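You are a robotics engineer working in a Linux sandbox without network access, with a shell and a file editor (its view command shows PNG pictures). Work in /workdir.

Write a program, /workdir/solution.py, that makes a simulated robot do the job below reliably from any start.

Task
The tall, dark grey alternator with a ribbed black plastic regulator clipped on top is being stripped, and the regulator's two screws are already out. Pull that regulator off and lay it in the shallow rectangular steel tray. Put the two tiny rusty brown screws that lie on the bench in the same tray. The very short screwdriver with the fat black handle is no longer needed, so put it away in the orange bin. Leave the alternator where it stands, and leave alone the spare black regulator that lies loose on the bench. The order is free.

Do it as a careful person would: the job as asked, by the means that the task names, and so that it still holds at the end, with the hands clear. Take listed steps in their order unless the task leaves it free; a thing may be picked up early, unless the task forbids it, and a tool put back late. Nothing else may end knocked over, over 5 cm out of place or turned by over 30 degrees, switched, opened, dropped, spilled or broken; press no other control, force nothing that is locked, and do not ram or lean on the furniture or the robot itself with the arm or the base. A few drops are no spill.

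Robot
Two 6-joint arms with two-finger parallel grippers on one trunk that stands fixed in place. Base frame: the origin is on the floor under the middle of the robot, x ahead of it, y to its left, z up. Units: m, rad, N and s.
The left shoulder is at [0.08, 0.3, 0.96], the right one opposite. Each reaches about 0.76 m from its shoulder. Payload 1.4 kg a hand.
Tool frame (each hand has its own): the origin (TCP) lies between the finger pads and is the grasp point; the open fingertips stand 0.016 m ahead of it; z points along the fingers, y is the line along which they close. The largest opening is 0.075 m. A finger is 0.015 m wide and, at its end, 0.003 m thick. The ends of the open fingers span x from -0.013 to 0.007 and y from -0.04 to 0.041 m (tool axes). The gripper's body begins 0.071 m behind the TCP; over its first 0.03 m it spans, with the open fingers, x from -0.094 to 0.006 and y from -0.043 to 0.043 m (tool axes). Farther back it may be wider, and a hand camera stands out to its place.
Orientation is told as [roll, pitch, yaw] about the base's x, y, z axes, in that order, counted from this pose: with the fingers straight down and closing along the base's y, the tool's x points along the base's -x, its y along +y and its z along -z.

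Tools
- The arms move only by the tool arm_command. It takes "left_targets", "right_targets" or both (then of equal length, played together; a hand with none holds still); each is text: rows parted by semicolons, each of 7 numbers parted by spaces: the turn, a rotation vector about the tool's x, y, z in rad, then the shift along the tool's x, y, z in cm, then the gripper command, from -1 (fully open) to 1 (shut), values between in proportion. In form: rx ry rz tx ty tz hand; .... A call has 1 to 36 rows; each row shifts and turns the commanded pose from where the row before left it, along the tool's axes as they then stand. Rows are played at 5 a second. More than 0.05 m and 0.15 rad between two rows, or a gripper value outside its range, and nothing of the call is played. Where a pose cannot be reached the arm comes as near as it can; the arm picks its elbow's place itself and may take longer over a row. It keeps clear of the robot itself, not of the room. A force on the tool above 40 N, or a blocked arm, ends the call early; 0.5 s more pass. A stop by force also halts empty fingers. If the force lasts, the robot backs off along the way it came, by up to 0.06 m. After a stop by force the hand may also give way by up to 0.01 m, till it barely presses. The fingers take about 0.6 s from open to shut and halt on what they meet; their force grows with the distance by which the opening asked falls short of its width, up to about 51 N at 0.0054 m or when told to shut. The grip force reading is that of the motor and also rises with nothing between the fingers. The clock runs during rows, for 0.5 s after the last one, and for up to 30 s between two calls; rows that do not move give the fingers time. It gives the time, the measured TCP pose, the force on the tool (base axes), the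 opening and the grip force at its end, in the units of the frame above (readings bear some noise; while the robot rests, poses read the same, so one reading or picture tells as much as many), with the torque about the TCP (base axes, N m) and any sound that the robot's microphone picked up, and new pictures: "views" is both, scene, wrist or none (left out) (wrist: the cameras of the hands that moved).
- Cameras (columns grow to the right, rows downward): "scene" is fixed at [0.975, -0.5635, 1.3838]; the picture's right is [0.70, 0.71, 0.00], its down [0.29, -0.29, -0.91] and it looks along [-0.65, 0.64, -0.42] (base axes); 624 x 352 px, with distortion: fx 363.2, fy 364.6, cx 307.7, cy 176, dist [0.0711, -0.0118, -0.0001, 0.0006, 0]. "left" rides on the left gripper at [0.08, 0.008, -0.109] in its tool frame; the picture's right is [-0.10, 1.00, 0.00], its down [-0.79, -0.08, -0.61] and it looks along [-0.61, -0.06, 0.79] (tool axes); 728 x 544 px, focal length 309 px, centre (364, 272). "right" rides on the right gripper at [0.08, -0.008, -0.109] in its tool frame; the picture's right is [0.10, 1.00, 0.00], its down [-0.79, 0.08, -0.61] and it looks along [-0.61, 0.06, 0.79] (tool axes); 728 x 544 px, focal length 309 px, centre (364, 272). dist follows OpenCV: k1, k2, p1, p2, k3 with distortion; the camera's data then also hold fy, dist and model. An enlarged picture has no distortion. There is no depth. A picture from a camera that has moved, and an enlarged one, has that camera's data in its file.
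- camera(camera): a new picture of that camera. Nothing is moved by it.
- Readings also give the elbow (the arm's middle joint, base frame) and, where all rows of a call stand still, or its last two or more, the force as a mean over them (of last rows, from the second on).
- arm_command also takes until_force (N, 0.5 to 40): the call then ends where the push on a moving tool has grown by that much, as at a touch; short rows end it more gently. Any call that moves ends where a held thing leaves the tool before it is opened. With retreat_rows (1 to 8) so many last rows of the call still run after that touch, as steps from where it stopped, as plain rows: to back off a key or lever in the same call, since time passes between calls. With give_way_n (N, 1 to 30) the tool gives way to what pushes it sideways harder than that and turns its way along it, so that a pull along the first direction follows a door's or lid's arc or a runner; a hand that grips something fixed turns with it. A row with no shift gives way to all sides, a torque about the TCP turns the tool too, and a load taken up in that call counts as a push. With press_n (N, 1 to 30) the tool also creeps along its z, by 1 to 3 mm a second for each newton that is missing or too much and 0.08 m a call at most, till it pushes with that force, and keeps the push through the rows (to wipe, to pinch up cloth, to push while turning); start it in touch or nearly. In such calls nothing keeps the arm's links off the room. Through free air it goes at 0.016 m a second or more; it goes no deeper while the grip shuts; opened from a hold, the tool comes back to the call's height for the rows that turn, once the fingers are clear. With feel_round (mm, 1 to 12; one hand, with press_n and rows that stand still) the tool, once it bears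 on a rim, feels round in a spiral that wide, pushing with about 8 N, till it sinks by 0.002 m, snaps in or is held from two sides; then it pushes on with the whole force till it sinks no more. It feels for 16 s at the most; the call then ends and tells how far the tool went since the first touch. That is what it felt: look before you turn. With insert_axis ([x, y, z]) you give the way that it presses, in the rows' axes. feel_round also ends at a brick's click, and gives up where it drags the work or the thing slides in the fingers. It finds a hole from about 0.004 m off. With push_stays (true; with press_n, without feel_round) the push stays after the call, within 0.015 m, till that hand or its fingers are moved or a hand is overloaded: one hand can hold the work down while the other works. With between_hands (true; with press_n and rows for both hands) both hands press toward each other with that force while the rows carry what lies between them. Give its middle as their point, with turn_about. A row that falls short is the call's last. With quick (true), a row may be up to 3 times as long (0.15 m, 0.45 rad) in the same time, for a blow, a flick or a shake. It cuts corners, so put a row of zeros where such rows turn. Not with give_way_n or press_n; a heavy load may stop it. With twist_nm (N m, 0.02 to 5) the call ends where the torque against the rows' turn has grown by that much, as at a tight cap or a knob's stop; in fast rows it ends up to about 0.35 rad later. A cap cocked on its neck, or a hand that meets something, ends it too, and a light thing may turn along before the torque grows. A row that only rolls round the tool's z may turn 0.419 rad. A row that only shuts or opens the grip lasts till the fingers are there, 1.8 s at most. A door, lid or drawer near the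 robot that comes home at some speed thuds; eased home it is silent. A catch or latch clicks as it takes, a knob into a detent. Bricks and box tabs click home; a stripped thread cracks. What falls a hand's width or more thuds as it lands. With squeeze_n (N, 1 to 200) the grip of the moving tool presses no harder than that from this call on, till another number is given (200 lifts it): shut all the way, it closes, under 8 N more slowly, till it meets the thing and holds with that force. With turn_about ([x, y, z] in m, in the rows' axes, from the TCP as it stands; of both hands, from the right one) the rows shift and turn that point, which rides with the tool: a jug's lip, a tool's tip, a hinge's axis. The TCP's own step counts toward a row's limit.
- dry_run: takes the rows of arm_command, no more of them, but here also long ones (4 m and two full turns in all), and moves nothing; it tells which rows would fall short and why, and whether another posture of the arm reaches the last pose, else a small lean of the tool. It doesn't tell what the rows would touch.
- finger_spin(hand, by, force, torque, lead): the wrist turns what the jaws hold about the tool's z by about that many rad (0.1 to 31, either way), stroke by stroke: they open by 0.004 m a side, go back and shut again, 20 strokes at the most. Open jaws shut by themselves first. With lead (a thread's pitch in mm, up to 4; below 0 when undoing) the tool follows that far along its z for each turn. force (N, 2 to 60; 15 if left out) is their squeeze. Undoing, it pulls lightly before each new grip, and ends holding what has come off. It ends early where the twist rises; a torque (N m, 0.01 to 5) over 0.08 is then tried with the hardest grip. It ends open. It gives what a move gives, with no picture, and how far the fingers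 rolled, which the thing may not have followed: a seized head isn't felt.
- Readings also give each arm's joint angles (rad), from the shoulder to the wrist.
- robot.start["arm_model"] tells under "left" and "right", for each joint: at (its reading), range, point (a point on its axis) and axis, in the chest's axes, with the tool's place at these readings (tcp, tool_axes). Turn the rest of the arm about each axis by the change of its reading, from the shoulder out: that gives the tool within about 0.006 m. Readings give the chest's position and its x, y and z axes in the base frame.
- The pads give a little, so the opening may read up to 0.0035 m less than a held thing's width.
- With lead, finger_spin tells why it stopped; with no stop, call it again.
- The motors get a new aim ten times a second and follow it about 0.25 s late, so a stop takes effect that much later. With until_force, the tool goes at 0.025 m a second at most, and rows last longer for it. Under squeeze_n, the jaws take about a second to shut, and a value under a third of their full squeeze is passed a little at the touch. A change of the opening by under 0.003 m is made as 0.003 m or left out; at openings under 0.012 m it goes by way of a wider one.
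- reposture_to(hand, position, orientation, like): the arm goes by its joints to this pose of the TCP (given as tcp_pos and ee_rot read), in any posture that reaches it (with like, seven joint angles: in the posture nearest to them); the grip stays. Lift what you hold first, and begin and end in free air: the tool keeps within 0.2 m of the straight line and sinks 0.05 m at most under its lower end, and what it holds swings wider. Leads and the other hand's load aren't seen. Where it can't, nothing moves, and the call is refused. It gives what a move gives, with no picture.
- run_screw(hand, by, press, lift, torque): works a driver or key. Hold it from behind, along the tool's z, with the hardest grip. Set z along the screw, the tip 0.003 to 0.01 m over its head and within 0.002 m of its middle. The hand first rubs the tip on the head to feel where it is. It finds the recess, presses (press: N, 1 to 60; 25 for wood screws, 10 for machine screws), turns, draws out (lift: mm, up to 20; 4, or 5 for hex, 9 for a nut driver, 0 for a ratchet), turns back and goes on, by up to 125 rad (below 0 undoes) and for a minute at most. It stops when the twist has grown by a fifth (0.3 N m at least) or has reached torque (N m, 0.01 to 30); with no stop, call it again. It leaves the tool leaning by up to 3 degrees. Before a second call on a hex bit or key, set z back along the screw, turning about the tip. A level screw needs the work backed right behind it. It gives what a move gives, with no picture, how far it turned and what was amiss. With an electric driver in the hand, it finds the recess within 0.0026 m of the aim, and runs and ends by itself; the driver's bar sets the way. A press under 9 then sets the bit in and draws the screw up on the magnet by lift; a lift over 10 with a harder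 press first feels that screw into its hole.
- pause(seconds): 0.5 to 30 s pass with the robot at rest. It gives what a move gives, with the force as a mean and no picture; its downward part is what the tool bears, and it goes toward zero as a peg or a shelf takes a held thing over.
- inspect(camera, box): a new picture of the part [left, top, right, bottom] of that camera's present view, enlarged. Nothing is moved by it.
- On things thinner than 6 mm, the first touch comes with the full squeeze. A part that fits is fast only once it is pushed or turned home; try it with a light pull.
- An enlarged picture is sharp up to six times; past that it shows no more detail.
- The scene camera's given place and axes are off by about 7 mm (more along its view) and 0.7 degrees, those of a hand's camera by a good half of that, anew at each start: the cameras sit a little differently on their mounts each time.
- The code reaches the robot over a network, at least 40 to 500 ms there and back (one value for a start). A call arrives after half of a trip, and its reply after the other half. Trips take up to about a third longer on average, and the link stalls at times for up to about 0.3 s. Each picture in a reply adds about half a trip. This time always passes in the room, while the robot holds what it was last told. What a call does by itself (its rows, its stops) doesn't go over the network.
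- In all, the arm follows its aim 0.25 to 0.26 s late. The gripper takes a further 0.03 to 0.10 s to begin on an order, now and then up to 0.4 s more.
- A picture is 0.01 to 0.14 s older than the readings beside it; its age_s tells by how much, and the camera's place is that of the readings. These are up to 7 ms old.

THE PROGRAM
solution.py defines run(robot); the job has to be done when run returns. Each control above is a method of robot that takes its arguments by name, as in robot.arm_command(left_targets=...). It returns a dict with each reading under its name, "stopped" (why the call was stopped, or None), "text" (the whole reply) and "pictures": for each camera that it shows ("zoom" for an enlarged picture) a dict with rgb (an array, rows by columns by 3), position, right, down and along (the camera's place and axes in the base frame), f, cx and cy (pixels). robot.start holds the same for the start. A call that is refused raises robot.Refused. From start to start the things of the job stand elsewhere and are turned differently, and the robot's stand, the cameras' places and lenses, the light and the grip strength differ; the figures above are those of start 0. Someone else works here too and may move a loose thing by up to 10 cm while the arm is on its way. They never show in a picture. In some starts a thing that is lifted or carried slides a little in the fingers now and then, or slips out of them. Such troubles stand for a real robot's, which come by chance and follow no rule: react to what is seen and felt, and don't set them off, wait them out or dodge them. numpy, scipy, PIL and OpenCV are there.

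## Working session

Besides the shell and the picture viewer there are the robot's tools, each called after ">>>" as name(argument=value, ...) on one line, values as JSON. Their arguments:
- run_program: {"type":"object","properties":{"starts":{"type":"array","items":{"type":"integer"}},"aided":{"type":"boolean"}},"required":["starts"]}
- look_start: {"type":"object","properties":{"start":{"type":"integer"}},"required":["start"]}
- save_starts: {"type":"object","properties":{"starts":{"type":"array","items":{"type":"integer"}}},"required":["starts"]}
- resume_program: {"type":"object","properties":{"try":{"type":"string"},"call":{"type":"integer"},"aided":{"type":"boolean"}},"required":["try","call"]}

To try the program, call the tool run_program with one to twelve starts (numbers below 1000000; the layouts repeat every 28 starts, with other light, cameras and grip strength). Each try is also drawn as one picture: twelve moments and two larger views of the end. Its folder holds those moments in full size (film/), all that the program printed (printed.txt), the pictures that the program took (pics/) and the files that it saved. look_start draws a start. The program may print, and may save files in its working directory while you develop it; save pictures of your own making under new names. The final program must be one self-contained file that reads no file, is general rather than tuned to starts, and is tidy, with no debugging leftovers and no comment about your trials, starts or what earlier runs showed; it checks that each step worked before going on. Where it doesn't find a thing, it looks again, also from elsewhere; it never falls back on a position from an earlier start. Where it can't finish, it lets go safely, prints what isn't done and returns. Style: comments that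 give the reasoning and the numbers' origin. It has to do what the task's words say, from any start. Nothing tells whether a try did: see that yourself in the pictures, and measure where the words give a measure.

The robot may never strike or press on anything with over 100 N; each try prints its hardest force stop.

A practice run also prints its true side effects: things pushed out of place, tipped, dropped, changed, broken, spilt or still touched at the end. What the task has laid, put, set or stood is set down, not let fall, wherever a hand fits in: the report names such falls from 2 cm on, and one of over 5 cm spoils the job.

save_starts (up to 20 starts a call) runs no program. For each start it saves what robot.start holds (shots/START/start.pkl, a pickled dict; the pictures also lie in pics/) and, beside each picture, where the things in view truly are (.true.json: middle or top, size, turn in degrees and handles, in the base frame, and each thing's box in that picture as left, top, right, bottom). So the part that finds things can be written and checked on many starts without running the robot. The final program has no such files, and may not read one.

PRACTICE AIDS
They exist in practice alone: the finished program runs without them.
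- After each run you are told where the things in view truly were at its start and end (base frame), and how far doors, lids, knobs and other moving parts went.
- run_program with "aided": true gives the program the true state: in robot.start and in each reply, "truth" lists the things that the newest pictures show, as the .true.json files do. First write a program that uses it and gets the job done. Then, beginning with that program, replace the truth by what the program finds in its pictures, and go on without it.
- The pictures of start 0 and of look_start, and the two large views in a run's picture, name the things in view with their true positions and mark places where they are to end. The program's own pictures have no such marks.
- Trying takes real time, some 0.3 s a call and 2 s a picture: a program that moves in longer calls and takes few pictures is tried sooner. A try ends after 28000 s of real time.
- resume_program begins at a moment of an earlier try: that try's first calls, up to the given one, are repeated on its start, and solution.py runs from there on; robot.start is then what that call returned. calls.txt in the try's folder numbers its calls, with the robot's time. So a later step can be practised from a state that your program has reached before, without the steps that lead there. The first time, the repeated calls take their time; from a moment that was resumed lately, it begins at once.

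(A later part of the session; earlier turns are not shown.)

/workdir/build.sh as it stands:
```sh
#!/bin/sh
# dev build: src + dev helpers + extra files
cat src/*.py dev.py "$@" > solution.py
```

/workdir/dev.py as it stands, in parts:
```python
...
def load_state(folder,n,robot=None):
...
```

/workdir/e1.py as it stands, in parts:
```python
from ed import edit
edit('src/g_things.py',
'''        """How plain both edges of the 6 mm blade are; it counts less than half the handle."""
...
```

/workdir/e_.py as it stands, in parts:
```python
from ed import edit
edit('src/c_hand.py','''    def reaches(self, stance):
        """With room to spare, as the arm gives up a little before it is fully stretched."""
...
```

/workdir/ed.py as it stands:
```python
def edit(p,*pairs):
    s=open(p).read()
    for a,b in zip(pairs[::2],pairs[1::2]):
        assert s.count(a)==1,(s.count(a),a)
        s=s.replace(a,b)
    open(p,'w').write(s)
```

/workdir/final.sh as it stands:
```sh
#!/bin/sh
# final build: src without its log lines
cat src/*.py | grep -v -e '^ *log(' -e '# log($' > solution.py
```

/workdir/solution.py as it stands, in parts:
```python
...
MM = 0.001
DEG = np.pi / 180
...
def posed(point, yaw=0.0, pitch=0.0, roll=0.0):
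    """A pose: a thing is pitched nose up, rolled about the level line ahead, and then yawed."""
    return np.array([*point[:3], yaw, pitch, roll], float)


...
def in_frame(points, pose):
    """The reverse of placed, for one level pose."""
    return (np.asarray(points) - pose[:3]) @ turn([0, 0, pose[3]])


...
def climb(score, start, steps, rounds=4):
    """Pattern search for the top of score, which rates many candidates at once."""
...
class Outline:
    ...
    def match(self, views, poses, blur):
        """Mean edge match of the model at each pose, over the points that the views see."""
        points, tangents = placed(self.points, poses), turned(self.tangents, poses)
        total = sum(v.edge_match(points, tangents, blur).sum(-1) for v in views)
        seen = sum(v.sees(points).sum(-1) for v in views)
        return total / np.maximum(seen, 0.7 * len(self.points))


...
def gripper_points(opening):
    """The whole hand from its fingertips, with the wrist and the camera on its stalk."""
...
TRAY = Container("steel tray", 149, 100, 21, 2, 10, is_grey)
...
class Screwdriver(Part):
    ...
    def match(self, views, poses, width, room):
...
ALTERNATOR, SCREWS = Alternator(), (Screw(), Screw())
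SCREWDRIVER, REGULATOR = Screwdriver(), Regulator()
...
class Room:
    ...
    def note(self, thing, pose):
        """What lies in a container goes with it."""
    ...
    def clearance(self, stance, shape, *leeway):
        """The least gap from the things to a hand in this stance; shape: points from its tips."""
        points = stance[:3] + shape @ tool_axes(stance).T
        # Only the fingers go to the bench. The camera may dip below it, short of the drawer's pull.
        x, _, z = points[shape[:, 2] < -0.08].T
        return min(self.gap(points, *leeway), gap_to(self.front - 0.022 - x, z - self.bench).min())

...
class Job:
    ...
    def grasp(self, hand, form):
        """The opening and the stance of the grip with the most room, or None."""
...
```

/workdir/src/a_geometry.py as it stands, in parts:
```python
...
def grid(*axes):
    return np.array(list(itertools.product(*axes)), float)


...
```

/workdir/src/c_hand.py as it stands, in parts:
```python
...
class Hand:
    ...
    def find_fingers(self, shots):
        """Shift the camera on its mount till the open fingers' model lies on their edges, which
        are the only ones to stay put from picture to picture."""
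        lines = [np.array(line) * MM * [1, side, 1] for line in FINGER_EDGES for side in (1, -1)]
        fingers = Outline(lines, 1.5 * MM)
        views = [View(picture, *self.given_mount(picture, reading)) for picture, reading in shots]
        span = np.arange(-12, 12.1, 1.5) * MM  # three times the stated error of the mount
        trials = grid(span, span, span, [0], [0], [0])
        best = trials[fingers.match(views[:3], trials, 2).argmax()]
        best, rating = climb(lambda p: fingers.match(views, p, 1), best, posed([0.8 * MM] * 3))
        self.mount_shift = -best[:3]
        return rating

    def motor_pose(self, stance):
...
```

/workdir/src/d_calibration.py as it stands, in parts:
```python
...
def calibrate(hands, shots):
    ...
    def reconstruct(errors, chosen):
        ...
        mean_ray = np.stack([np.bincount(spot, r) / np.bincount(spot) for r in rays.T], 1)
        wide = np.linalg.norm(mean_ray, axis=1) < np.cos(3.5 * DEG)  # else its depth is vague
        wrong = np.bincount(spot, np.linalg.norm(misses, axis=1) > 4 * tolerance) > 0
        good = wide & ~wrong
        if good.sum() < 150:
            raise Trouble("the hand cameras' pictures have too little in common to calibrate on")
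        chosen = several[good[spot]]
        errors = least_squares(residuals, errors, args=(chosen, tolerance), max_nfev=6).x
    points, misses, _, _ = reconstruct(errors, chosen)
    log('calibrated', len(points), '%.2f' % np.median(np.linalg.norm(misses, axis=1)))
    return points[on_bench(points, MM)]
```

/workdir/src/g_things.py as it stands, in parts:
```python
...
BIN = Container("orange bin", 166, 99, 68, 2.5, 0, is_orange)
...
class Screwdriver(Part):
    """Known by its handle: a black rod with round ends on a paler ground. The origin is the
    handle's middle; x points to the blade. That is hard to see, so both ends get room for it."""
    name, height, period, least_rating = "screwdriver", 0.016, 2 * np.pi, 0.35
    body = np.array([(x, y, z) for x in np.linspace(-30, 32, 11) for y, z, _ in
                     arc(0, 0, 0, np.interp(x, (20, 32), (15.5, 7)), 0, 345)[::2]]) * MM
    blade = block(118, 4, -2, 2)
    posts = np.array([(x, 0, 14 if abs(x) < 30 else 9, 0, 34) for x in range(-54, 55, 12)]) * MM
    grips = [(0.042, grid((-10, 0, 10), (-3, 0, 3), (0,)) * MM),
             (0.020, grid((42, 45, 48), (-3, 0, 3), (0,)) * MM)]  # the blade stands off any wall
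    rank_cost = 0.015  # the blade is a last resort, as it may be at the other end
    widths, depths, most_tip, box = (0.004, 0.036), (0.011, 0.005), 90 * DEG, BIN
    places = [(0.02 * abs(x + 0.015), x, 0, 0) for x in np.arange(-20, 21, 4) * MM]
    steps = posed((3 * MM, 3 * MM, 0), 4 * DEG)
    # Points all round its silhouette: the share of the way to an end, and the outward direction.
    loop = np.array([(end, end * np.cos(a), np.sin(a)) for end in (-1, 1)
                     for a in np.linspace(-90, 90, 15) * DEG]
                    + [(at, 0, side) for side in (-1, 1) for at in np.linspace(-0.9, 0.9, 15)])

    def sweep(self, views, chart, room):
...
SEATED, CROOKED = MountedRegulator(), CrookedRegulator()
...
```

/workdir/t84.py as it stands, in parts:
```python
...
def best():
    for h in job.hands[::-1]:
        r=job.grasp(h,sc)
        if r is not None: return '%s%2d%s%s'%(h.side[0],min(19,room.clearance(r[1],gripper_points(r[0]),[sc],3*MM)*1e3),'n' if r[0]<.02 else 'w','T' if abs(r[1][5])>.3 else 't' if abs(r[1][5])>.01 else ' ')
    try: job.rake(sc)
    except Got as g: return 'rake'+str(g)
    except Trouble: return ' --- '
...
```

```bash
cd /workdir && python - <<'E'
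from ed import edit
edit('src/c_hand.py',
"""        best, rating = climb(lambda p: fingers.match(views, p, 1), best, posed([0.8 * MM] * 3))
        self.mount_shift = -best[:3]
        return rating
""","""        best, _ = climb(lambda p: fingers.match(views, p, 1), best, posed([0.8 * MM] * 3))
        self.mount_shift = -best[:3]
""")
edit('src/d_calibration.py',
"""    points, misses, _, _ = reconstruct(errors, chosen)
    log('calibrated', len(points), '%.2f' % np.median(np.linalg.norm(misses, axis=1)))
""","""    points = reconstruct(errors, chosen)[0]
""")
E
./final.sh; python - <<'E'
import ast,re,collections
src=open('/workdir/solution.py').read();t=ast.parse(src)
words=collections.Counter(re.findall(r'[A-Za-z_]\w*',src))
for n in ast.walk(t):
    if isinstance(n,(ast.FunctionDef,ast.ClassDef)) and words[n.name]<2: print('unused',n.name)
    if isinstance(n,ast.FunctionDef):
        st={x.id for x in ast.walk(n) if isinstance(x,ast.Name) and isinstance(x.ctx,ast.Store)}
        ld={x.id for x in ast.walk(n) if isinstance(x,ast.Name) and isinstance(x.ctx,ast.Load)}
        if st-ld-{'_'}: print('unused local',n.name,st-ld-{'_'})
    if isinstance(n,ast.Attribute) and isinstance(n.ctx,ast.Store) and words[n.attr]<2: print('attr',n.attr)
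for n in t.body:
    if isinstance(n,ast.Assign):
        for x in ast.walk(n):
            if isinstance(x,ast.Name) and isinstance(x.ctx,ast.Store) and words[x.id]<2: print('global',x.id)
E
grep -n '.\{101,\}' solution.py; python -c "import solution"; md5sum solution.py; cp solution.py old/final_13b.py
```

```text
unused run
6e239564538c5914a27cb6b18dd7c60c  solution.py
```

>>> run_program(starts=[166,167,168,169,170,171])

```text
start 166: the program ran to its end; ended at 488 s after 250 calls; force stops 0; side effects: none; picture: runs/078_start166/film.png
truly, at the start (base frame, m): worn regulator middle [0.598, 0.086, 1.022], turned -78.0 degrees; regulator screw middle [0.51, -0.027, 0.886], turned -143.0 degrees; steel parts tray middle [0.61, -0.075, 0.891], turned 0.0 degrees; stubby screwdriver middle [0.645, 0.287, 0.896], turned -90.0 degrees; orange parts bin middle [0.59, -0.2, 0.915], turned 0.0 degrees; red test lead middle [0.501, 0.235, 0.831]; black test lead middle [0.501, 0.204, 0.806]; red test probe middle [0.534, 0.201, 0.885], turned -22.0 degrees; cross-peen hammer middle [0.56, -0.485, 0.894], turned -102.0 degrees; cross bit middle [0.563, 0.46, 0.89], turned -103.0 degrees; red tool tin middle [0.571, 0.463, 0.892], turned -19.0 degrees; cross bit middle [0.563, 0.474, 0.89], turned -105.0 degrees; black test probe middle [0.569, 0.139, 0.885], turned -26.0 degrees; flat bit middle [0.602, 0.446, 0.89], turned -113.0 degrees; flat bit middle [0.601, 0.457, 0.89], turned -117.0 degrees; multimeter dial middle [0.653, 0.362, 0.915], turned to 0.0 degrees (shut -100.0, open 100.0)
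truly, at the end (base frame, m): worn regulator middle [0.622, -0.075, 0.898], turned -90.0 degrees; steel parts tray top [0.61, -0.075, 0.883], turned 0.0 degrees; regulator screw middle [0.565, -0.091, 0.89], turned -164.0 degrees; steel parts tray middle [0.61, -0.075, 0.891], turned 0.0 degrees; regulator screw middle [0.57, -0.053, 0.89], turned -112.0 degrees; stubby screwdriver middle [0.586, -0.198, 0.899], turned -89.0 degrees; orange parts bin middle [0.59, -0.2, 0.915], turned 0.0 degrees; red test probe middle [0.534, 0.201, 0.885], turned -22.0 degrees; red test lead middle [0.501, 0.235, 0.831]; cross-peen hammer middle [0.56, -0.485, 0.894], turned -102.0 degrees; black test lead middle [0.501, 0.204, 0.806]; black test probe middle [0.569, 0.139, 0.885], turned -26.0 degrees; red tool tin middle [0.571, 0.463, 0.892], turned -19.0 degrees; multimeter dial middle [0.653, 0.362, 0.915], turned to 0.0 degrees (shut -100.0, open 100.0); dirty alternator middle [0.625, 0.092, 0.956], turned -78.0 degrees; digital multimeter middle [0.662, 0.363, 0.901], turned -86.0 degrees
truly, parts that move: multimeter dial turns from -100 (shut) to 100 (open) degrees: 0 at the start, 0 to 0 on the way, 0 at the end; small bench drawer slides from 0 (shut) to 320 (open) mm: 0 at the start, 0 to 0 on the way, 0 at the end; wrench socket turns from 0 (shut) to 360 (open) degrees: 0 at the start, 0 to 0 on the way, 0 at the end; wrench direction switch slides from -3 (shut) to 3 (open) mm: -3 at the start, -3 to -3 on the way, -3 at the end; red tin lid turns from 0 (shut) to 180 (open) degrees: 180 at the start, 180 to 180 on the way, 180 at the end; yellow hold button slides from 0 (shut) to 2 (open) mm: -0 at the start, -0 to -0 on the way, -0 at the end; battery release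 button slides from 0 (shut) to 2 (open) mm: -0 at the start, -0 to -0 on the way, -0 at the end; wrench trigger slides from 0 (shut) to 7 (open) mm: -0 at the start, -0 to -0 on the way, -0 at the end

start 167: the program ran to its end; ended at 471 s after 267 calls; force stops 0; side effects: none; picture: runs/078_start167/film.png
truly, at the start (base frame, m): worn regulator middle [0.498, -0.014, 1.022], turned -78.0 degrees; regulator screw middle [0.402, -0.073, 0.886], turned 105.0 degrees; steel parts tray middle [0.51, -0.175, 0.891], turned 0.0 degrees; regulator screw middle [0.402, -0.123, 0.886], turned -46.0 degrees; stubby screwdriver middle [0.545, 0.187, 0.896], turned -90.0 degrees; orange parts bin middle [0.49, -0.3, 0.915], turned 0.0 degrees; red tool tin middle [0.471, 0.363, 0.892], turned -19.0 degrees; red test lead middle [0.401, 0.135, 0.831]; red tin lid middle [0.491, 0.419, 0.892], turned to 180.0 degrees (shut 0.0, open 180.0); black test lead middle [0.401, 0.104, 0.806]; red test probe middle [0.434, 0.101, 0.885], turned -22.0 degrees; cross-peen hammer middle [0.46, -0.585, 0.894], turned -102.0 degrees; multimeter dial middle [0.553, 0.262, 0.915], turned to 0.0 degrees (shut -100.0, open 100.0); digital multimeter middle [0.562, 0.263, 0.901], turned -86.0 degrees; small bench drawer middle [0.544, -0.275, 0.753], slid to 0.0 (shut 0.0, open 0.32); black test probe middle [0.469, 0.039, 0.885], turned -26.0 degrees
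truly, at the end (base frame, m): worn regulator middle [0.524, -0.176, 0.898], turned -90.0 degrees; steel parts tray top [0.51, -0.176, 0.883], turned 0.0 degrees; regulator screw middle [0.462, -0.157, 0.888], turned 146.0 degrees; steel parts tray middle [0.51, -0.176, 0.891], turned 0.0 degrees; regulator screw middle [0.462, -0.192, 0.89], turned -64.0 degrees; stubby screwdriver middle [0.492, -0.299, 0.899], turned -90.0 degrees; orange parts bin middle [0.491, -0.3, 0.915], turned 0.0 degrees; red tool tin middle [0.471, 0.363, 0.892], turned -19.0 degrees; red tin lid middle [0.491, 0.419, 0.892], turned to 180.0 degrees (shut 0.0, open 180.0); multimeter dial middle [0.553, 0.262, 0.915], turned to 0.0 degrees (shut -100.0, open 100.0); cross-peen hammer middle [0.46, -0.585, 0.894], turned -102.0 degrees; digital multimeter middle [0.562, 0.263, 0.901], turned -86.0 degrees; red test probe middle [0.434, 0.101, 0.885], turned -22.0 degrees; wrench socket middle [0.637, 0.213, 1.07], turned to 0.0 degrees (shut 0.0, open 360.0); red test lead middle [0.401, 0.135, 0.831]; red spray button middle [0.627, 0.434, 1.079], slid to -0.0 (shut 0.0, open 0.002)
truly, parts that move: red tin lid turns from 0 (shut) to 180 (open) degrees: 180 at the start, 180 to 180 on the way, 180 at the end; multimeter dial turns from -100 (shut) to 100 (open) degrees: 0 at the start, 0 to 0 on the way, 0 at the end; small bench drawer slides from 0 (shut) to 320 (open) mm: 0 at the start, 0 to 0 on the way, 0 at the end; wrench socket turns from 0 (shut) to 360 (open) degrees: 0 at the start, 0 to 0 on the way, 0 at the end; yellow hold button slides from 0 (shut) to 2 (open) mm: -0 at the start, -0 to -0 on the way, -0 at the end; wrench trigger slides from 0 (shut) to 7 (open)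 mm: -0 at the start, -0 to -0 on the way, -0 at the end; wrench direction switch slides from -3 (shut) to 3 (open) mm: -3 at the start, -3 to -3 on the way, -3 at the end; red spray button slides from 0 (shut) to 2 (open) mm: -0 at the start, -0 to -0 on the way, -0 at the end

start 168: the program ran to its end; ended at 455 s after 269 calls; force stops 0; side effects: none; picture: runs/078_start168/film.png
truly, at the start (base frame, m): worn regulator middle [0.548, 0.036, 1.022], turned -78.0 degrees; steel parts tray top [0.56, -0.125, 0.883], turned 0.0 degrees; regulator screw middle [0.463, -0.066, 0.886], turned -129.0 degrees; steel parts tray middle [0.56, -0.125, 0.891], turned 0.0 degrees; regulator screw middle [0.452, -0.028, 0.886], turned 103.0 degrees; stubby screwdriver middle [0.595, 0.237, 0.896], turned -90.0 degrees; orange parts bin middle [0.54, -0.25, 0.915], turned 0.0 degrees; red test lead middle [0.451, 0.185, 0.831]; red tool tin middle [0.521, 0.413, 0.892], turned -19.0 degrees; red test probe middle [0.484, 0.151, 0.885], turned -22.0 degrees; black test lead middle [0.451, 0.154, 0.806]; multimeter dial middle [0.603, 0.312, 0.915], turned to 0.0 degrees (shut -100.0, open 100.0); digital multimeter middle [0.612, 0.313, 0.901], turned -86.0 degrees; red tin lid middle [0.541, 0.469, 0.892], turned to 180.0 degrees (shut 0.0, open 180.0); black test probe middle [0.519, 0.089, 0.885], turned -26.0 degrees; cross-peen hammer middle [0.51, -0.535, 0.894], turned -102.0 degrees
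truly, at the end (base frame, m): worn regulator middle [0.574, -0.125, 0.898], turned -89.0 degrees; steel parts tray top [0.56, -0.125, 0.883], turned 0.0 degrees; regulator screw middle [0.516, -0.14, 0.89], turned -131.0 degrees; steel parts tray middle [0.56, -0.125, 0.891], turned 0.0 degrees; regulator screw middle [0.514, -0.104, 0.89], turned 69.0 degrees; stubby screwdriver middle [0.541, -0.25, 0.899], turned -92.0 degrees; orange parts bin middle [0.54, -0.25, 0.915], turned 0.0 degrees; cross-peen hammer middle [0.51, -0.535, 0.894], turned -102.0 degrees; red tool tin middle [0.521, 0.413, 0.892], turned -19.0 degrees; red test probe middle [0.484, 0.151, 0.885], turned -22.0 degrees; red test lead middle [0.451, 0.185, 0.831]; multimeter dial middle [0.603, 0.312, 0.915], turned to 0.0 degrees (shut -100.0, open 100.0); red tin lid middle [0.541, 0.469, 0.892], turned to 180.0 degrees (shut 0.0, open 180.0); digital multimeter middle [0.612, 0.313, 0.901], turned -86.0 degrees; black test lead middle [0.451, 0.154, 0.806]; black test probe middle [0.519, 0.089, 0.885], turned -26.0 degrees
truly, parts that move: multimeter dial turns from -100 (shut) to 100 (open) degrees: 0 at the start, 0 to 0 on the way, 0 at the end; red tin lid turns from 0 (shut) to 180 (open) degrees: 180 at the start, 180 to 180 on the way, 180 at the end; wrench socket turns from 0 (shut) to 360 (open) degrees: 0 at the start, 0 to 0 on the way, 0 at the end; wrench trigger slides from 0 (shut) to 7 (open) mm: -0 at the start, -0 to -0 on the way, -0 at the end; small bench drawer slides from 0 (shut) to 320 (open) mm: 0 at the start, 0 to 0 on the way, 0 at the end; wrench direction switch slides from -3 (shut) to 3 (open) mm: -3 at the start, -3 to -3 on the way, -3 at the end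; yellow hold button slides from 0 (shut) to 2 (open) mm: -0 at the start, -0 to -0 on the way, -0 at the end; battery release button slides from 0 (shut) to 2 (open) mm: -0 at the start, -0 to -0 on the way, -0 at the end

start 169: the program ran to its end; ended at 435 s after 278 calls; force stops 0; side effects: none; picture: runs/078_start169/film.png
truly, at the start (base frame, m): worn regulator middle [0.548, 0.036, 1.022], turned -78.0 degrees; steel parts tray top [0.56, -0.125, 0.883], turned 0.0 degrees; steel parts tray middle [0.56, -0.125, 0.891], turned 0.0 degrees; regulator screw middle [0.454, -0.074, 0.886], turned -30.0 degrees; stubby screwdriver middle [0.595, 0.237, 0.896], turned -90.0 degrees; orange parts bin middle [0.54, -0.25, 0.915], turned 0.0 degrees; red test lead middle [0.451, 0.185, 0.831]; red tool tin middle [0.521, 0.413, 0.892], turned -19.0 degrees; black test lead middle [0.451, 0.154, 0.806]; red test probe middle [0.484, 0.151, 0.885], turned -22.0 degrees; multimeter dial middle [0.603, 0.312, 0.915], turned to 0.0 degrees (shut -100.0, open 100.0); digital multimeter middle [0.612, 0.313, 0.901], turned -86.0 degrees; red tin lid middle [0.541, 0.469, 0.892], turned to 180.0 degrees (shut 0.0, open 180.0); black test probe middle [0.519, 0.089, 0.885], turned -26.0 degrees; cross-peen hammer middle [0.51, -0.535, 0.894], turned -102.0 degrees; spare regulator middle [0.637, 0.166, 0.894], turned -138.0 degrees
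truly, at the end (base frame, m): worn regulator middle [0.572, -0.124, 0.898], turned -93.0 degrees; steel parts tray top [0.56, -0.125, 0.883], turned 0.0 degrees; regulator screw middle [0.522, -0.141, 0.888], turned -100.0 degrees; steel parts tray middle [0.56, -0.125, 0.891], turned 0.0 degrees; regulator screw middle [0.511, -0.108, 0.89], turned -66.0 degrees; stubby screwdriver middle [0.544, -0.248, 0.899], turned -88.0 degrees; orange parts bin middle [0.54, -0.25, 0.915], turned 0.0 degrees; red test probe middle [0.484, 0.151, 0.885], turned -22.0 degrees; red tool tin middle [0.521, 0.413, 0.892], turned -19.0 degrees; cross-peen hammer middle [0.51, -0.535, 0.894], turned -102.0 degrees; red test lead middle [0.451, 0.185, 0.831]; multimeter dial middle [0.603, 0.312, 0.915], turned to 0.0 degrees (shut -100.0, open 100.0); red tin lid middle [0.541, 0.469, 0.892], turned to 180.0 degrees (shut 0.0, open 180.0); digital multimeter middle [0.612, 0.313, 0.901], turned -86.0 degrees; black test lead middle [0.451, 0.154, 0.806]; black test probe middle [0.519, 0.089, 0.885], turned -26.0 degrees
truly, parts that move: multimeter dial turns from -100 (shut) to 100 (open) degrees: 0 at the start, 0 to 0 on the way, 0 at the end; red tin lid turns from 0 (shut) to 180 (open) degrees: 180 at the start, 180 to 180 on the way, 180 at the end; small bench drawer slides from 0 (shut) to 320 (open) mm: 0 at the start, 0 to 0 on the way, 0 at the end; wrench socket turns from 0 (shut) to 360 (open) degrees: 0 at the start, 0 to 0 on the way, 0 at the end; wrench trigger slides from 0 (shut) to 7 (open) mm: -0 at the start, -0 to -0 on the way, -0 at the end; wrench direction switch slides from -3 (shut) to 3 (open) mm: -3 at the start, -3 to -3 on the way, -3 at the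 end; battery release button slides from 0 (shut) to 2 (open) mm: -0 at the start, -0 to -0 on the way, -0 at the end; yellow hold button slides from 0 (shut) to 2 (open) mm: -0 at the start, -0 to -0 on the way, -0 at the end

start 170: the program ran to its end; ended at 446 s after 281 calls; force stops 0; side effects: none; picture: runs/078_start170/film.png
truly, at the start (base frame, m): worn regulator middle [0.498, 0.036, 1.022], turned -78.0 degrees; steel parts tray top [0.51, -0.125, 0.883], turned 0.0 degrees; steel parts tray middle [0.51, -0.125, 0.891], turned 0.0 degrees; regulator screw middle [0.42, -0.05, 0.886], turned -90.0 degrees; stubby screwdriver middle [0.545, 0.237, 0.896], turned -90.0 degrees; orange parts bin middle [0.49, -0.25, 0.915], turned 0.0 degrees; red test lead middle [0.401, 0.185, 0.831]; black test lead middle [0.401, 0.154, 0.806]; red tool tin middle [0.471, 0.413, 0.892], turned -19.0 degrees; red test probe middle [0.434, 0.151, 0.885], turned -22.0 degrees; cross-peen hammer middle [0.46, -0.535, 0.894], turned -102.0 degrees; multimeter dial middle [0.553, 0.312, 0.915], turned to 0.0 degrees (shut -100.0, open 100.0); red tin lid middle [0.491, 0.469, 0.892], turned to 180.0 degrees (shut 0.0, open 180.0); digital multimeter middle [0.562, 0.313, 0.901], turned -86.0 degrees; black test probe middle [0.469, 0.089, 0.885], turned -26.0 degrees; small bench drawer middle [0.544, -0.225, 0.753], slid to 0.0 (shut 0.0, open 0.32)
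truly, at the end (base frame, m): worn regulator middle [0.526, -0.124, 0.898], turned -89.0 degrees; steel parts tray top [0.51, -0.125, 0.883], turned 0.0 degrees; regulator screw middle [0.46, -0.109, 0.888], turned -89.0 degrees; steel parts tray middle [0.51, -0.125, 0.891], turned 0.0 degrees; regulator screw middle [0.461, -0.14, 0.89], turned -124.0 degrees; stubby screwdriver middle [0.486, -0.249, 0.899], turned -89.0 degrees; orange parts bin middle [0.49, -0.25, 0.915], turned 0.0 degrees; red tool tin middle [0.471, 0.413, 0.892], turned -19.0 degrees; red test probe middle [0.434, 0.151, 0.885], turned -22.0 degrees; multimeter dial middle [0.553, 0.312, 0.915], turned to 0.0 degrees (shut -100.0, open 100.0); cross-peen hammer middle [0.46, -0.535, 0.894], turned -102.0 degrees; red test lead middle [0.401, 0.185, 0.831]; digital multimeter middle [0.562, 0.313, 0.901], turned -86.0 degrees; red tin lid middle [0.491, 0.469, 0.892], turned to 180.0 degrees (shut 0.0, open 180.0); wrench socket middle [0.637, 0.263, 1.07], turned to 0.0 degrees (shut 0.0, open 360.0); black test probe middle [0.469, 0.089, 0.885], turned -26.0 degrees
truly, parts that move: multimeter dial turns from -100 (shut) to 100 (open) degrees: 0 at the start, 0 to 0 on the way, 0 at the end; red tin lid turns from 0 (shut) to 180 (open) degrees: 180 at the start, 180 to 180 on the way, 180 at the end; small bench drawer slides from 0 (shut) to 320 (open) mm: 0 at the start, 0 to 0 on the way, 0 at the end; wrench socket turns from 0 (shut) to 360 (open) degrees: 0 at the start, 0 to 0 on the way, 0 at the end; yellow hold button slides from 0 (shut) to 2 (open) mm: -0 at the start, -0 to -0 on the way, -0 at the end; wrench trigger slides from 0 (shut) to 7 (open) mm: -0 at the start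, -0 to -0 on the way, -0 at the end; battery release button slides from 0 (shut) to 2 (open) mm: -0 at the start, -0 to -0 on the way, -0 at the end; wrench direction switch slides from -3 (shut) to 3 (open) mm: -3 at the start, -3 to -3 on the way, -3 at the end

start 171: the program ran to its end; ended at 659 s after 319 calls; force stops 0; side effects: none; picture: runs/078_start171/film.png
truly, at the start (base frame, m): worn regulator middle [0.598, 0.086, 1.022], turned -78.0 degrees; regulator screw middle [0.505, -0.032, 0.886], turned -19.0 degrees; steel parts tray middle [0.61, -0.075, 0.891], turned 0.0 degrees; stubby screwdriver middle [0.645, 0.287, 0.896], turned -90.0 degrees; orange parts bin middle [0.59, -0.2, 0.915], turned 0.0 degrees; red test lead middle [0.501, 0.235, 0.831]; black test lead middle [0.501, 0.204, 0.806]; red test probe middle [0.534, 0.201, 0.885], turned -22.0 degrees; cross-peen hammer middle [0.56, -0.485, 0.894], turned -102.0 degrees; red tool tin middle [0.571, 0.463, 0.892], turned -19.0 degrees; black test probe middle [0.569, 0.139, 0.885], turned -26.0 degrees; cross bit middle [0.563, 0.474, 0.89], turned -105.0 degrees; multimeter dial middle [0.653, 0.362, 0.915], turned to 0.0 degrees (shut -100.0, open 100.0); digital multimeter middle [0.662, 0.363, 0.901], turned -86.0 degrees; red tin lid middle [0.591, 0.519, 0.892], turned to 180.0 degrees (shut 0.0, open 180.0); spare regulator middle [0.687, 0.216, 0.894], turned -138.0 degrees
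truly, at the end (base frame, m): worn regulator middle [0.62, -0.076, 0.898], turned -89.0 degrees; steel parts tray top [0.61, -0.075, 0.883], turned 0.0 degrees; regulator screw middle [0.568, -0.055, 0.89], turned -39.0 degrees; steel parts tray middle [0.61, -0.075, 0.891], turned 0.0 degrees; regulator screw middle [0.565, -0.092, 0.89], turned -123.0 degrees; stubby screwdriver middle [0.563, -0.002, 0.896], turned -89.0 degrees; orange parts bin middle [0.59, -0.2, 0.915], turned 0.0 degrees; red test probe middle [0.534, 0.201, 0.885], turned -22.0 degrees; red test lead middle [0.501, 0.235, 0.831]; cross-peen hammer middle [0.56, -0.485, 0.894], turned -102.0 degrees; black test lead middle [0.501, 0.204, 0.806]; black test probe middle [0.569, 0.139, 0.885], turned -26.0 degrees; red tool tin middle [0.571, 0.463, 0.892], turned -19.0 degrees; multimeter dial middle [0.653, 0.362, 0.915], turned to 0.0 degrees (shut -100.0, open 100.0); dirty alternator middle [0.625, 0.092, 0.956], turned -78.0 degrees; digital multimeter middle [0.662, 0.363, 0.901], turned -86.0 degrees
truly, parts that move: multimeter dial turns from -100 (shut) to 100 (open) degrees: 0 at the start, 0 to 0 on the way, 0 at the end; red tin lid turns from 0 (shut) to 180 (open) degrees: 180 at the start, 180 to 180 on the way, 180 at the end; small bench drawer slides from 0 (shut) to 320 (open) mm: 0 at the start, 0 to 0 on the way, 0 at the end; wrench socket turns from 0 (shut) to 360 (open) degrees: 0 at the start, 0 to 0 on the way, 0 at the end; wrench direction switch slides from -3 (shut) to 3 (open) mm: -3 at the start, -3 to -3 on the way, -3 at the end; yellow hold button slides from 0 (shut) to 2 (open) mm: -0 at the start, -0 to -0 on the way, -0 at the end; battery release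 button slides from 0 (shut) to 2 (open) mm: -0 at the start, -0 to -0 on the way, -0 at the end; wrench trigger slides from 0 (shut) to 7 (open) mm: -0 at the start, -0 to -0 on the way, -0 at the end
Not done: the screwdriver into the orange bin: no hand gets at the screwdriver.
```

```bash
cd /workdir; ls runs/078_start171 runs/078_start171/pics | head -100 | tr '\n' ' '; echo; awk '$4!="arm_command"{printf "%s:%s:%s ",$1,$2,$4}' runs/078_start171/calls.txt; echo; sed -n 120,215p runs/078_start171/calls.txt | awk '{printf "%s:%s ",$1,$2}'
```

```text
runs/078_start171: calls.txt film film.png pics printed.txt solution.py  runs/078_start171/pics: 000_left.json 000_left.png 000_right.json 000_right.png 000_scene.json 000_scene.png 003_left.json 003_left.png 005_left.json 005_left.png 006_left.json 006_left.png 007_left.json 007_left.png 009_left.json 009_left.png 010_left.json 010_left.png 011_left.json 011_left.png 014_right.json 014_right.png 016_right.json 016_right.png 017_right.json 017_right.png 018_right.json 018_right.png 020_right.json 020_right.png 021_right.json 021_right.png 022_right.json 022_right.png 027_right.json 027_right.png 029_right.json 029_right.png 032_right.json 032_right.png 036_right.json 036_right.png 037_zoom.json 037_zoom.png 053_right.json 053_right.png 066_right.json 066_right.png 069_right.json 069_right.png 071_right.json 071_right.png 073_right.json 073_right.png 076_right.json 076_right.png 078_right.json 078_right.png 082_right.json 082_right.png 083_zoom.json 083_zoom.png 100_right.json 100_right.png 111_right.json 111_right.png 113_right.json 113_right.png 115_right.json 115_right.png 119_left.json 119_left.png 121_left.json 121_left.png 123_left.json 123_left.png 127_left.json 127_left.png 157_left.json 157_left.png 175_right.json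 175_right.png 177_right.json 177_right.png 179_right.json 179_right.png 182_right.json 182_right.png 185_right.json 185_right.png 187_right.json 
20:72.6:camera 22:75.1:camera 24:77.8:camera 27:82.8:camera 28:83.6:inspect 41:100.8:camera 52:116.4:camera 54:119.0:camera 56:121.3:camera 58:124.3:camera 60:127.0:camera 62:129.4:camera 65:135.7:camera 66:136.4:inspect 81:155.3:camera 90:167.9:camera 92:170.3:camera 94:172.9:camera 97:180.9:camera 99:183.5:camera 101:186.2:camera 104:193.3:camera 131:236.9:camera 147:259.6:camera 149:262.2:camera 151:264.8:camera 154:272.9:camera 156:277.1:camera 158:279.7:camera 160:282.4:camera 162:286.9:camera 164:289.3:camera 166:291.9:camera 168:297.3:camera 170:299.9:camera 172:302.4:camera 191:350.9:camera 193:353.5:camera 195:356.2:camera 197:362.9:camera 199:365.4:camera 201:368.0:camera 203:374.4:camera 205:376.9:camera 207:379.2:camera 209:384.5:camera 211:387.1:camera 213:389.9:camera 216:404.5:camera 218:407.3:camera 220:410.1:camera 222:430.7:camera 224:433.5:camera 226:436.5:camera 228:458.2:camera 230:460.7:camera 232:463.5:camera 234:466.6:camera 236:469.2:camera 238:471.9:camera 240:478.9:camera 242:482.6:camera 244:486.7:camera 247:492.9:camera 248:493.7:inspect 264:525.4:camera 267:530.8:camera 270:534.3:camera 273:538.9:camera 284:557.2:camera 286:559.7:camera 288:562.8:camera 290:567.5:camera 292:570.1:camera 294:572.1:camera 296:575.8:camera 298:578.6:camera 300:581.2:camera 302:586.8:camera 304:589.5:camera 306:592.4:camera 308:617.2:camera 310:619.9:camera 312:623.0:camera 314:646.3:camera 316:649.1:camera 318:652.3:camera 
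120:224.7 121:225.6 122:226.5 123:227.5 124:228.5 125:230.6 126:231.5 127:232.6 128:234.1 129:235.8 130:236.7 131:236.9 132:238.5 133:240.1 134:240.9 135:241.8 136:242.7 137:243.7 138:244.6 139:245.5 140:246.4 141:247.3 142:248.9 143:250.4 144:252.0 145:255.5 146:259.4 147:259.6 148:262.0 149:262.2 150:264.6 151:264.8 152:271.1 153:272.7 154:272.9 155:277.0 156:277.1 157:279.5 158:279.7 159:282.3 160:282.4 161:286.7 162:286.9 163:289.1 164:289.3 165:291.8 166:291.9 167:297.1 168:297.3 169:299.7 170:299.9 171:302.2 172:302.4 173:310.3 174:311.3 175:313.3 176:315.3 177:317.5 178:319.6 179:321.8 180:323.7 181:327.3 182:328.5 183:330.4 184:332.4 185:334.6 186:336.8 187:338.9 188:340.9 189:344.4 190:350.7 191:350.9 192:353.3 193:353.5 194:356.1 195:356.2 196:362.7 197:362.9 198:365.3 199:365.4 200:367.9 201:368.0 202:374.1 203:374.4 204:376.7 205:376.9 206:379.0 207:379.2 208:384.3 209:384.5 210:387.0 211:387.1 212:389.8 213:389.9 214:402.8 215:404.3 
```

View /workdir/runs/078_start171/film.png

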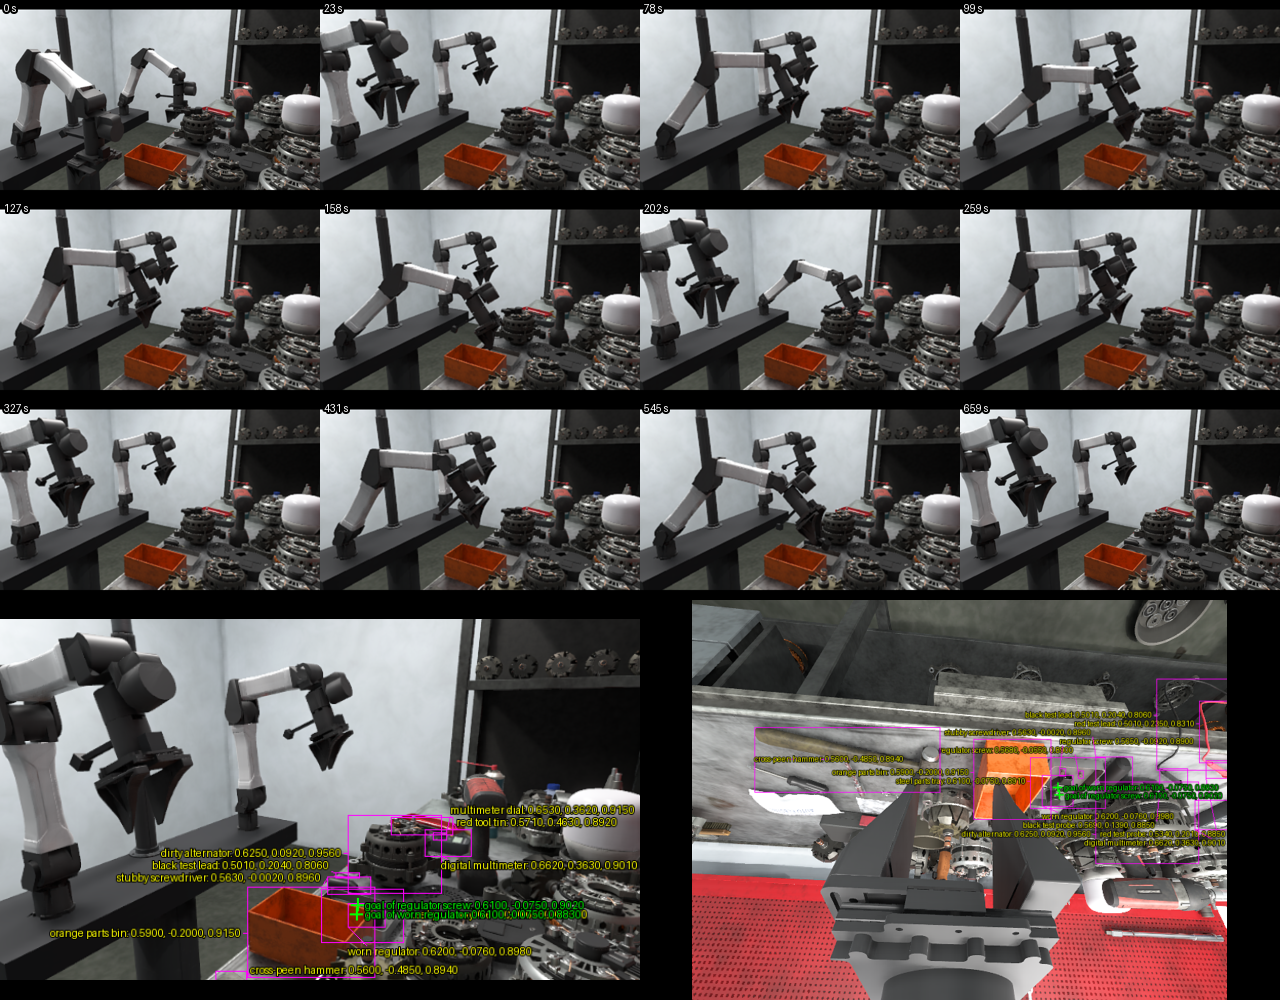

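```bash
cd /workdir && python - <<'E'
import cv2,json,numpy as np,glob
fs=sorted(glob.glob('runs/078_start171/pics/*.png'));fs=[f for f in fs if 157<=int(f.split('/')[-1][:3])<=200]
ims=[]
for f in fs[:12]:
    j=json.load(open(f[:-3]+'json'));im=cv2.imread(f)
    p=np.array([.545,0.0,.89])-np.array(j['position']);z=p@j['along']
    u,v=int(j['cx']+j['f']*(p@j['right'])/z),int(j['cy']+j['f']*(p@j['down'])/z)
    im=cv2.copyMakeBorder(im,300,300,300,300,cv2.BORDER_CONSTANT)[v+300-150:v+300+150,u+300-160:u+300+160].copy()
    cv2.putText(im,f.split('/')[-1],(5,20),0,.6,(0,255,255),2);ims.append(im)
while len(ims)%4:ims.append(ims[0]*0)
cv2.imwrite('v/a.png',np.vstack([np.hstack(ims[i:i+4]) for i in range(0,len(ims),4)]))
E
```

```text
(no output)
```

View /workdir/v/a.png

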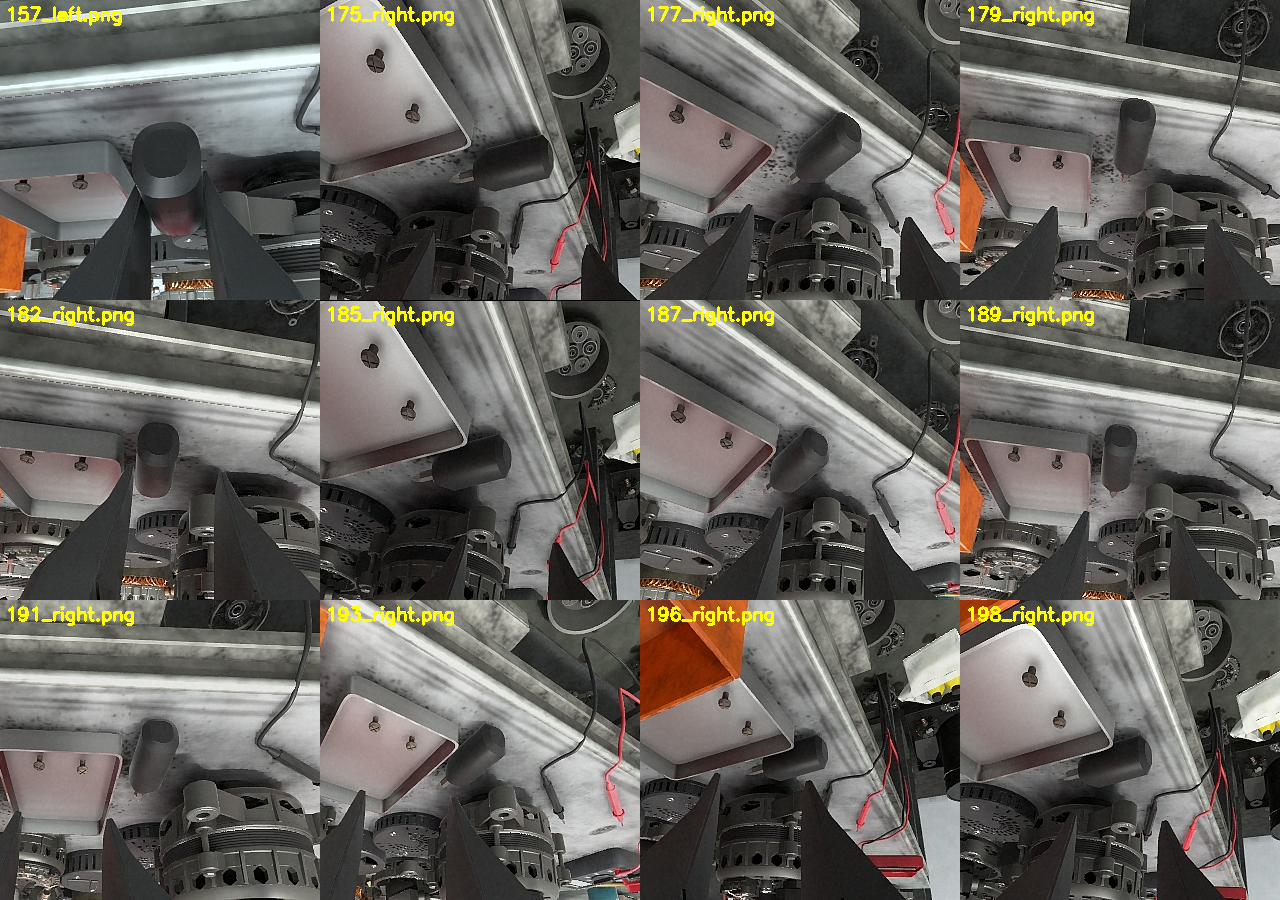

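```bash
cd /workdir && ./build.sh && cat > t85.py <<'E'
import sys,re,time,solution as S
from solution import *
S.log=lambda *a:None
run='074_start157'
job=load_state('runs/'+run,167);room=job.room
for h in job.hands: h.load=None
ax=np.array(room.posts[ALTERNATOR][0][:2])
def best():
    for h in job.hands[::-1]:
        r=job.grasp(h,SCREWDRIVER)
        if r is not None:
            at=in_frame(r[1][:3],room.poses[SCREWDRIVER])[0]*1e3
            return '%s%2d o%2d x%+3d l%2d t%+3d'%(h.side[0],min(19,room.clearance(r[1],gripper_points(r[0]),[SCREWDRIVER],3*MM)*1e3),r[0]*1e3,at,r[1][4]/DEG,r[1][5]/DEG)
    return '         ---        '
# handle's middle relative to the alternator's axis; failure at about (-73,-94)
for x in map(int,sys.argv[1].split(',')):
    out=[];t=time.time()
    for y in (-99,-94,-86,-76):
        room.note(SCREWDRIVER,posed((*(ax+np.array([x,y])*MM),room.bench+.016),0))
        out.append(best())
    print('%4d'%x,' | '.join(out),'%.0fs'%(time.time()-t),flush=True)
E
python - <<'E'
from solution import *
job=load_state('runs/074_start157',167);r=job.room
np.set_printoptions(precision=3);print(r.posts[ALTERNATOR][0],r.poses[TRAY],r.poses[SCREWDRIVER],r.front)
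E
(timeout 250 python t85.py -85,-65,-45 > v/o1.txt) & (timeout 250 python t85.py -75,-55,-30 > v/o2.txt); wait; sort -n v/o1.txt v/o2.txt
```

```text
(np.float64(0.6245653770014902), np.float64(0.04669941739604801), np.float64(0.067), np.float64(0.034), np.float64(0.14931249999999996)) [ 0.607 -0.123  0.903  0.     0.     0.   ] [ 0.514 -0.04   0.898 -0.178  0.     0.   ] 0.4864536371338015
 -85 r 2 o42 x -6 l42 t-29 | r 3 o42 x -6 l42 t +0 | r 8 o42 x -5 l54 t +0 | r 9 o42 x -5 l59 t +0 15s
 -75 r 3 o20 x+47 l29 t+14 | r 4 o20 x+50 l29 t+14 | r 6 o42 x -5 l59 t-29 | r 5 o42 x -5 l59 t-14 22s
 -65 r 3 o20 x+47 l29 t+14 | r 4 o20 x+50 l29 t+14 | r 5 o20 x+50 l29 t+29 | r 5 o20 x+47 l29 t+29 23s
 -55 r 3 o20 x+47 l29 t+14 | r 4 o20 x+47 l29 t+14 | r 5 o20 x+50 l29 t+29 | r 4 o20 x+47 l29 t+29 32s
 -45 r 3 o20 x+47 l36 t+14 | r 5 o20 x+47 l36 t+14 | r 5 o20 x+50 l29 t+29 | r 3 o20 x+47 l29 t+29 27s
 -30 r 3 o20 x+47 l36 t+14 | r 3 o20 x+44 l36 t+14 | r 4 o20 x+50 l29 t+29 | r 1 o42 x -7 l24 t+29 28s
```

```bash
cd /workdir && python - <<'E'
from ed import edit
edit('src/g_things.py',
"""    grips = [(0.042, grid((-10, 0, 10), (-3, 0, 3), (0,)) * MM),
             (0.020, grid((42, 45, 48), (-3, 0, 3), (0,)) * MM)]  # the blade stands off any wall
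    rank_cost = 0.015  # the blade is a last resort, as it may be at the other end
""","""    # By the handle's middle, by its butt if only that sticks out of a gap, or by the blade, which
    # stands off any wall.
    grips = [(opening * MM, grid(along, (-3, 0, 3), (0,)) * MM)
             for opening, along in ((42, (-10, 0, 10)), (38, (-24, -17)), (20, (42, 45, 48)))]
    rank_cost = 0.015  # the butt is a poorer hold, and the blade may be at the other end
""")
edit('t85.py',"ax=np.array","""for t in (SEATED,TRAY,BIN): room.note(t,room.poses[t]+posed((0,.05,0)))
ax=np.array""","room.bench+.016),0)","room.bench+.016),float(sys.argv[2])*DEG)")
E
./build.sh; (timeout 250 python t85.py -85,-65,-45 0 > v/o1.txt) & (timeout 250 python t85.py -75,-55,-30 0 > v/o2.txt); wait; sort -n v/o1.txt v/o2.txt
```

```text
 -85 r 8 o38 x-21 l29 t +0 | r 3 o42 x -6 l42 t +0 | r 8 o42 x -5 l54 t +0 | r 9 o42 x -5 l59 t +0 11s
 -75 r 2 o42 x +0 l59 t-29 | r 4 o42 x -5 l59 t-29 | r 6 o42 x -5 l59 t-29 | r 5 o42 x -5 l59 t-14 23s
 -65 r 1 o42 x -5 l59 t-29 | r 6 o42 x -5 l59 t-29 | r 5 o38 x-19 l59 t +0 | r 4 o38 x-19 l59 t +0 29s
 -55 r 3 o20 x+47 l36 t+14 | r 5 o20 x+47 l36 t+14 | r 1 o42 x+15 l24 t+29 | r 7 o38 x-19 l59 t-29 32s
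 -45 r 2 o20 x+51 l42 t+14 | r 5 o20 x+44 l36 t+14 | r 1 o42 x +4 l18 t+29 | r 1 o42 x +2 l18 t+29 32s
 -30 r 2 o20 x+51 l42 t+14 | r 3 o20 x+48 l42 t+14 | r 1 o42 x -3 l29 t+29 | r 1 o42 x -7 l24 t+29 35s
```

>>> run_program(starts=[171])

```text
start 171: the program ran to its end; ended at 1113 s after 604 calls; force stops 0; side effects: none; picture: runs/079_start171/film.png
truly, at the start (base frame, m): worn regulator middle [0.598, 0.086, 1.022], turned -78.0 degrees; regulator screw middle [0.505, -0.032, 0.886], turned -19.0 degrees; steel parts tray middle [0.61, -0.075, 0.891], turned 0.0 degrees; stubby screwdriver middle [0.645, 0.287, 0.896], turned -90.0 degrees; orange parts bin middle [0.59, -0.2, 0.915], turned 0.0 degrees; red test lead middle [0.501, 0.235, 0.831]; black test lead middle [0.501, 0.204, 0.806]; red test probe middle [0.534, 0.201, 0.885], turned -22.0 degrees; cross-peen hammer middle [0.56, -0.485, 0.894], turned -102.0 degrees; red tool tin middle [0.571, 0.463, 0.892], turned -19.0 degrees; black test probe middle [0.569, 0.139, 0.885], turned -26.0 degrees; cross bit middle [0.563, 0.474, 0.89], turned -105.0 degrees; multimeter dial middle [0.653, 0.362, 0.915], turned to 0.0 degrees (shut -100.0, open 100.0); digital multimeter middle [0.662, 0.363, 0.901], turned -86.0 degrees; red tin lid middle [0.591, 0.519, 0.892], turned to 180.0 degrees (shut 0.0, open 180.0); spare regulator middle [0.687, 0.216, 0.894], turned -138.0 degrees
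truly, at the end (base frame, m): worn regulator middle [0.624, -0.076, 0.898], turned -88.0 degrees; steel parts tray top [0.61, -0.074, 0.883], turned 0.0 degrees; regulator screw middle [0.558, -0.057, 0.888], turned -75.0 degrees; steel parts tray middle [0.61, -0.074, 0.891], turned 0.0 degrees; regulator screw middle [0.608, 0.034, 0.886], turned -48.0 degrees; stubby screwdriver middle [0.582, -0.2, 0.899], turned -88.0 degrees; orange parts bin middle [0.59, -0.2, 0.915], turned 0.0 degrees; red test probe middle [0.534, 0.201, 0.885], turned -22.0 degrees; cross-peen hammer middle [0.56, -0.485, 0.894], turned -102.0 degrees; red test lead middle [0.501, 0.235, 0.831]; black test lead middle [0.501, 0.204, 0.806]; cross bit middle [0.563, 0.46, 0.89], turned -103.0 degrees; black test probe middle [0.569, 0.139, 0.885], turned -26.0 degrees; red tool tin middle [0.571, 0.463, 0.892], turned -19.0 degrees; cross bit middle [0.563, 0.474, 0.89], turned -105.0 degrees; flat bit middle [0.602, 0.446, 0.89], turned -113.0 degrees
truly, parts that move: multimeter dial turns from -100 (shut) to 100 (open) degrees: 0 at the start, 0 to 0 on the way, 0 at the end; red tin lid turns from 0 (shut) to 180 (open) degrees: 180 at the start, 180 to 180 on the way, 180 at the end; small bench drawer slides from 0 (shut) to 320 (open) mm: 0 at the start, 0 to 0 on the way, 0 at the end; wrench socket turns from 0 (shut) to 360 (open) degrees: 0 at the start, 0 to 0 on the way, 0 at the end; wrench direction switch slides from -3 (shut) to 3 (open) mm: -3 at the start, -3 to -3 on the way, -3 at the end; yellow hold button slides from 0 (shut) to 2 (open) mm: -0 at the start, -0 to -0 on the way, -0 at the end; wrench trigger slides from 0 (shut) to 7 (open) mm: -0 at the start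, -0 to -0 on the way, -0 at the end; battery release button slides from 0 (shut) to 2 (open) mm: -0 at the start, -0 to -0 on the way, -0 at the end
Not done: the screw into the steel tray: the screw was not found.
```

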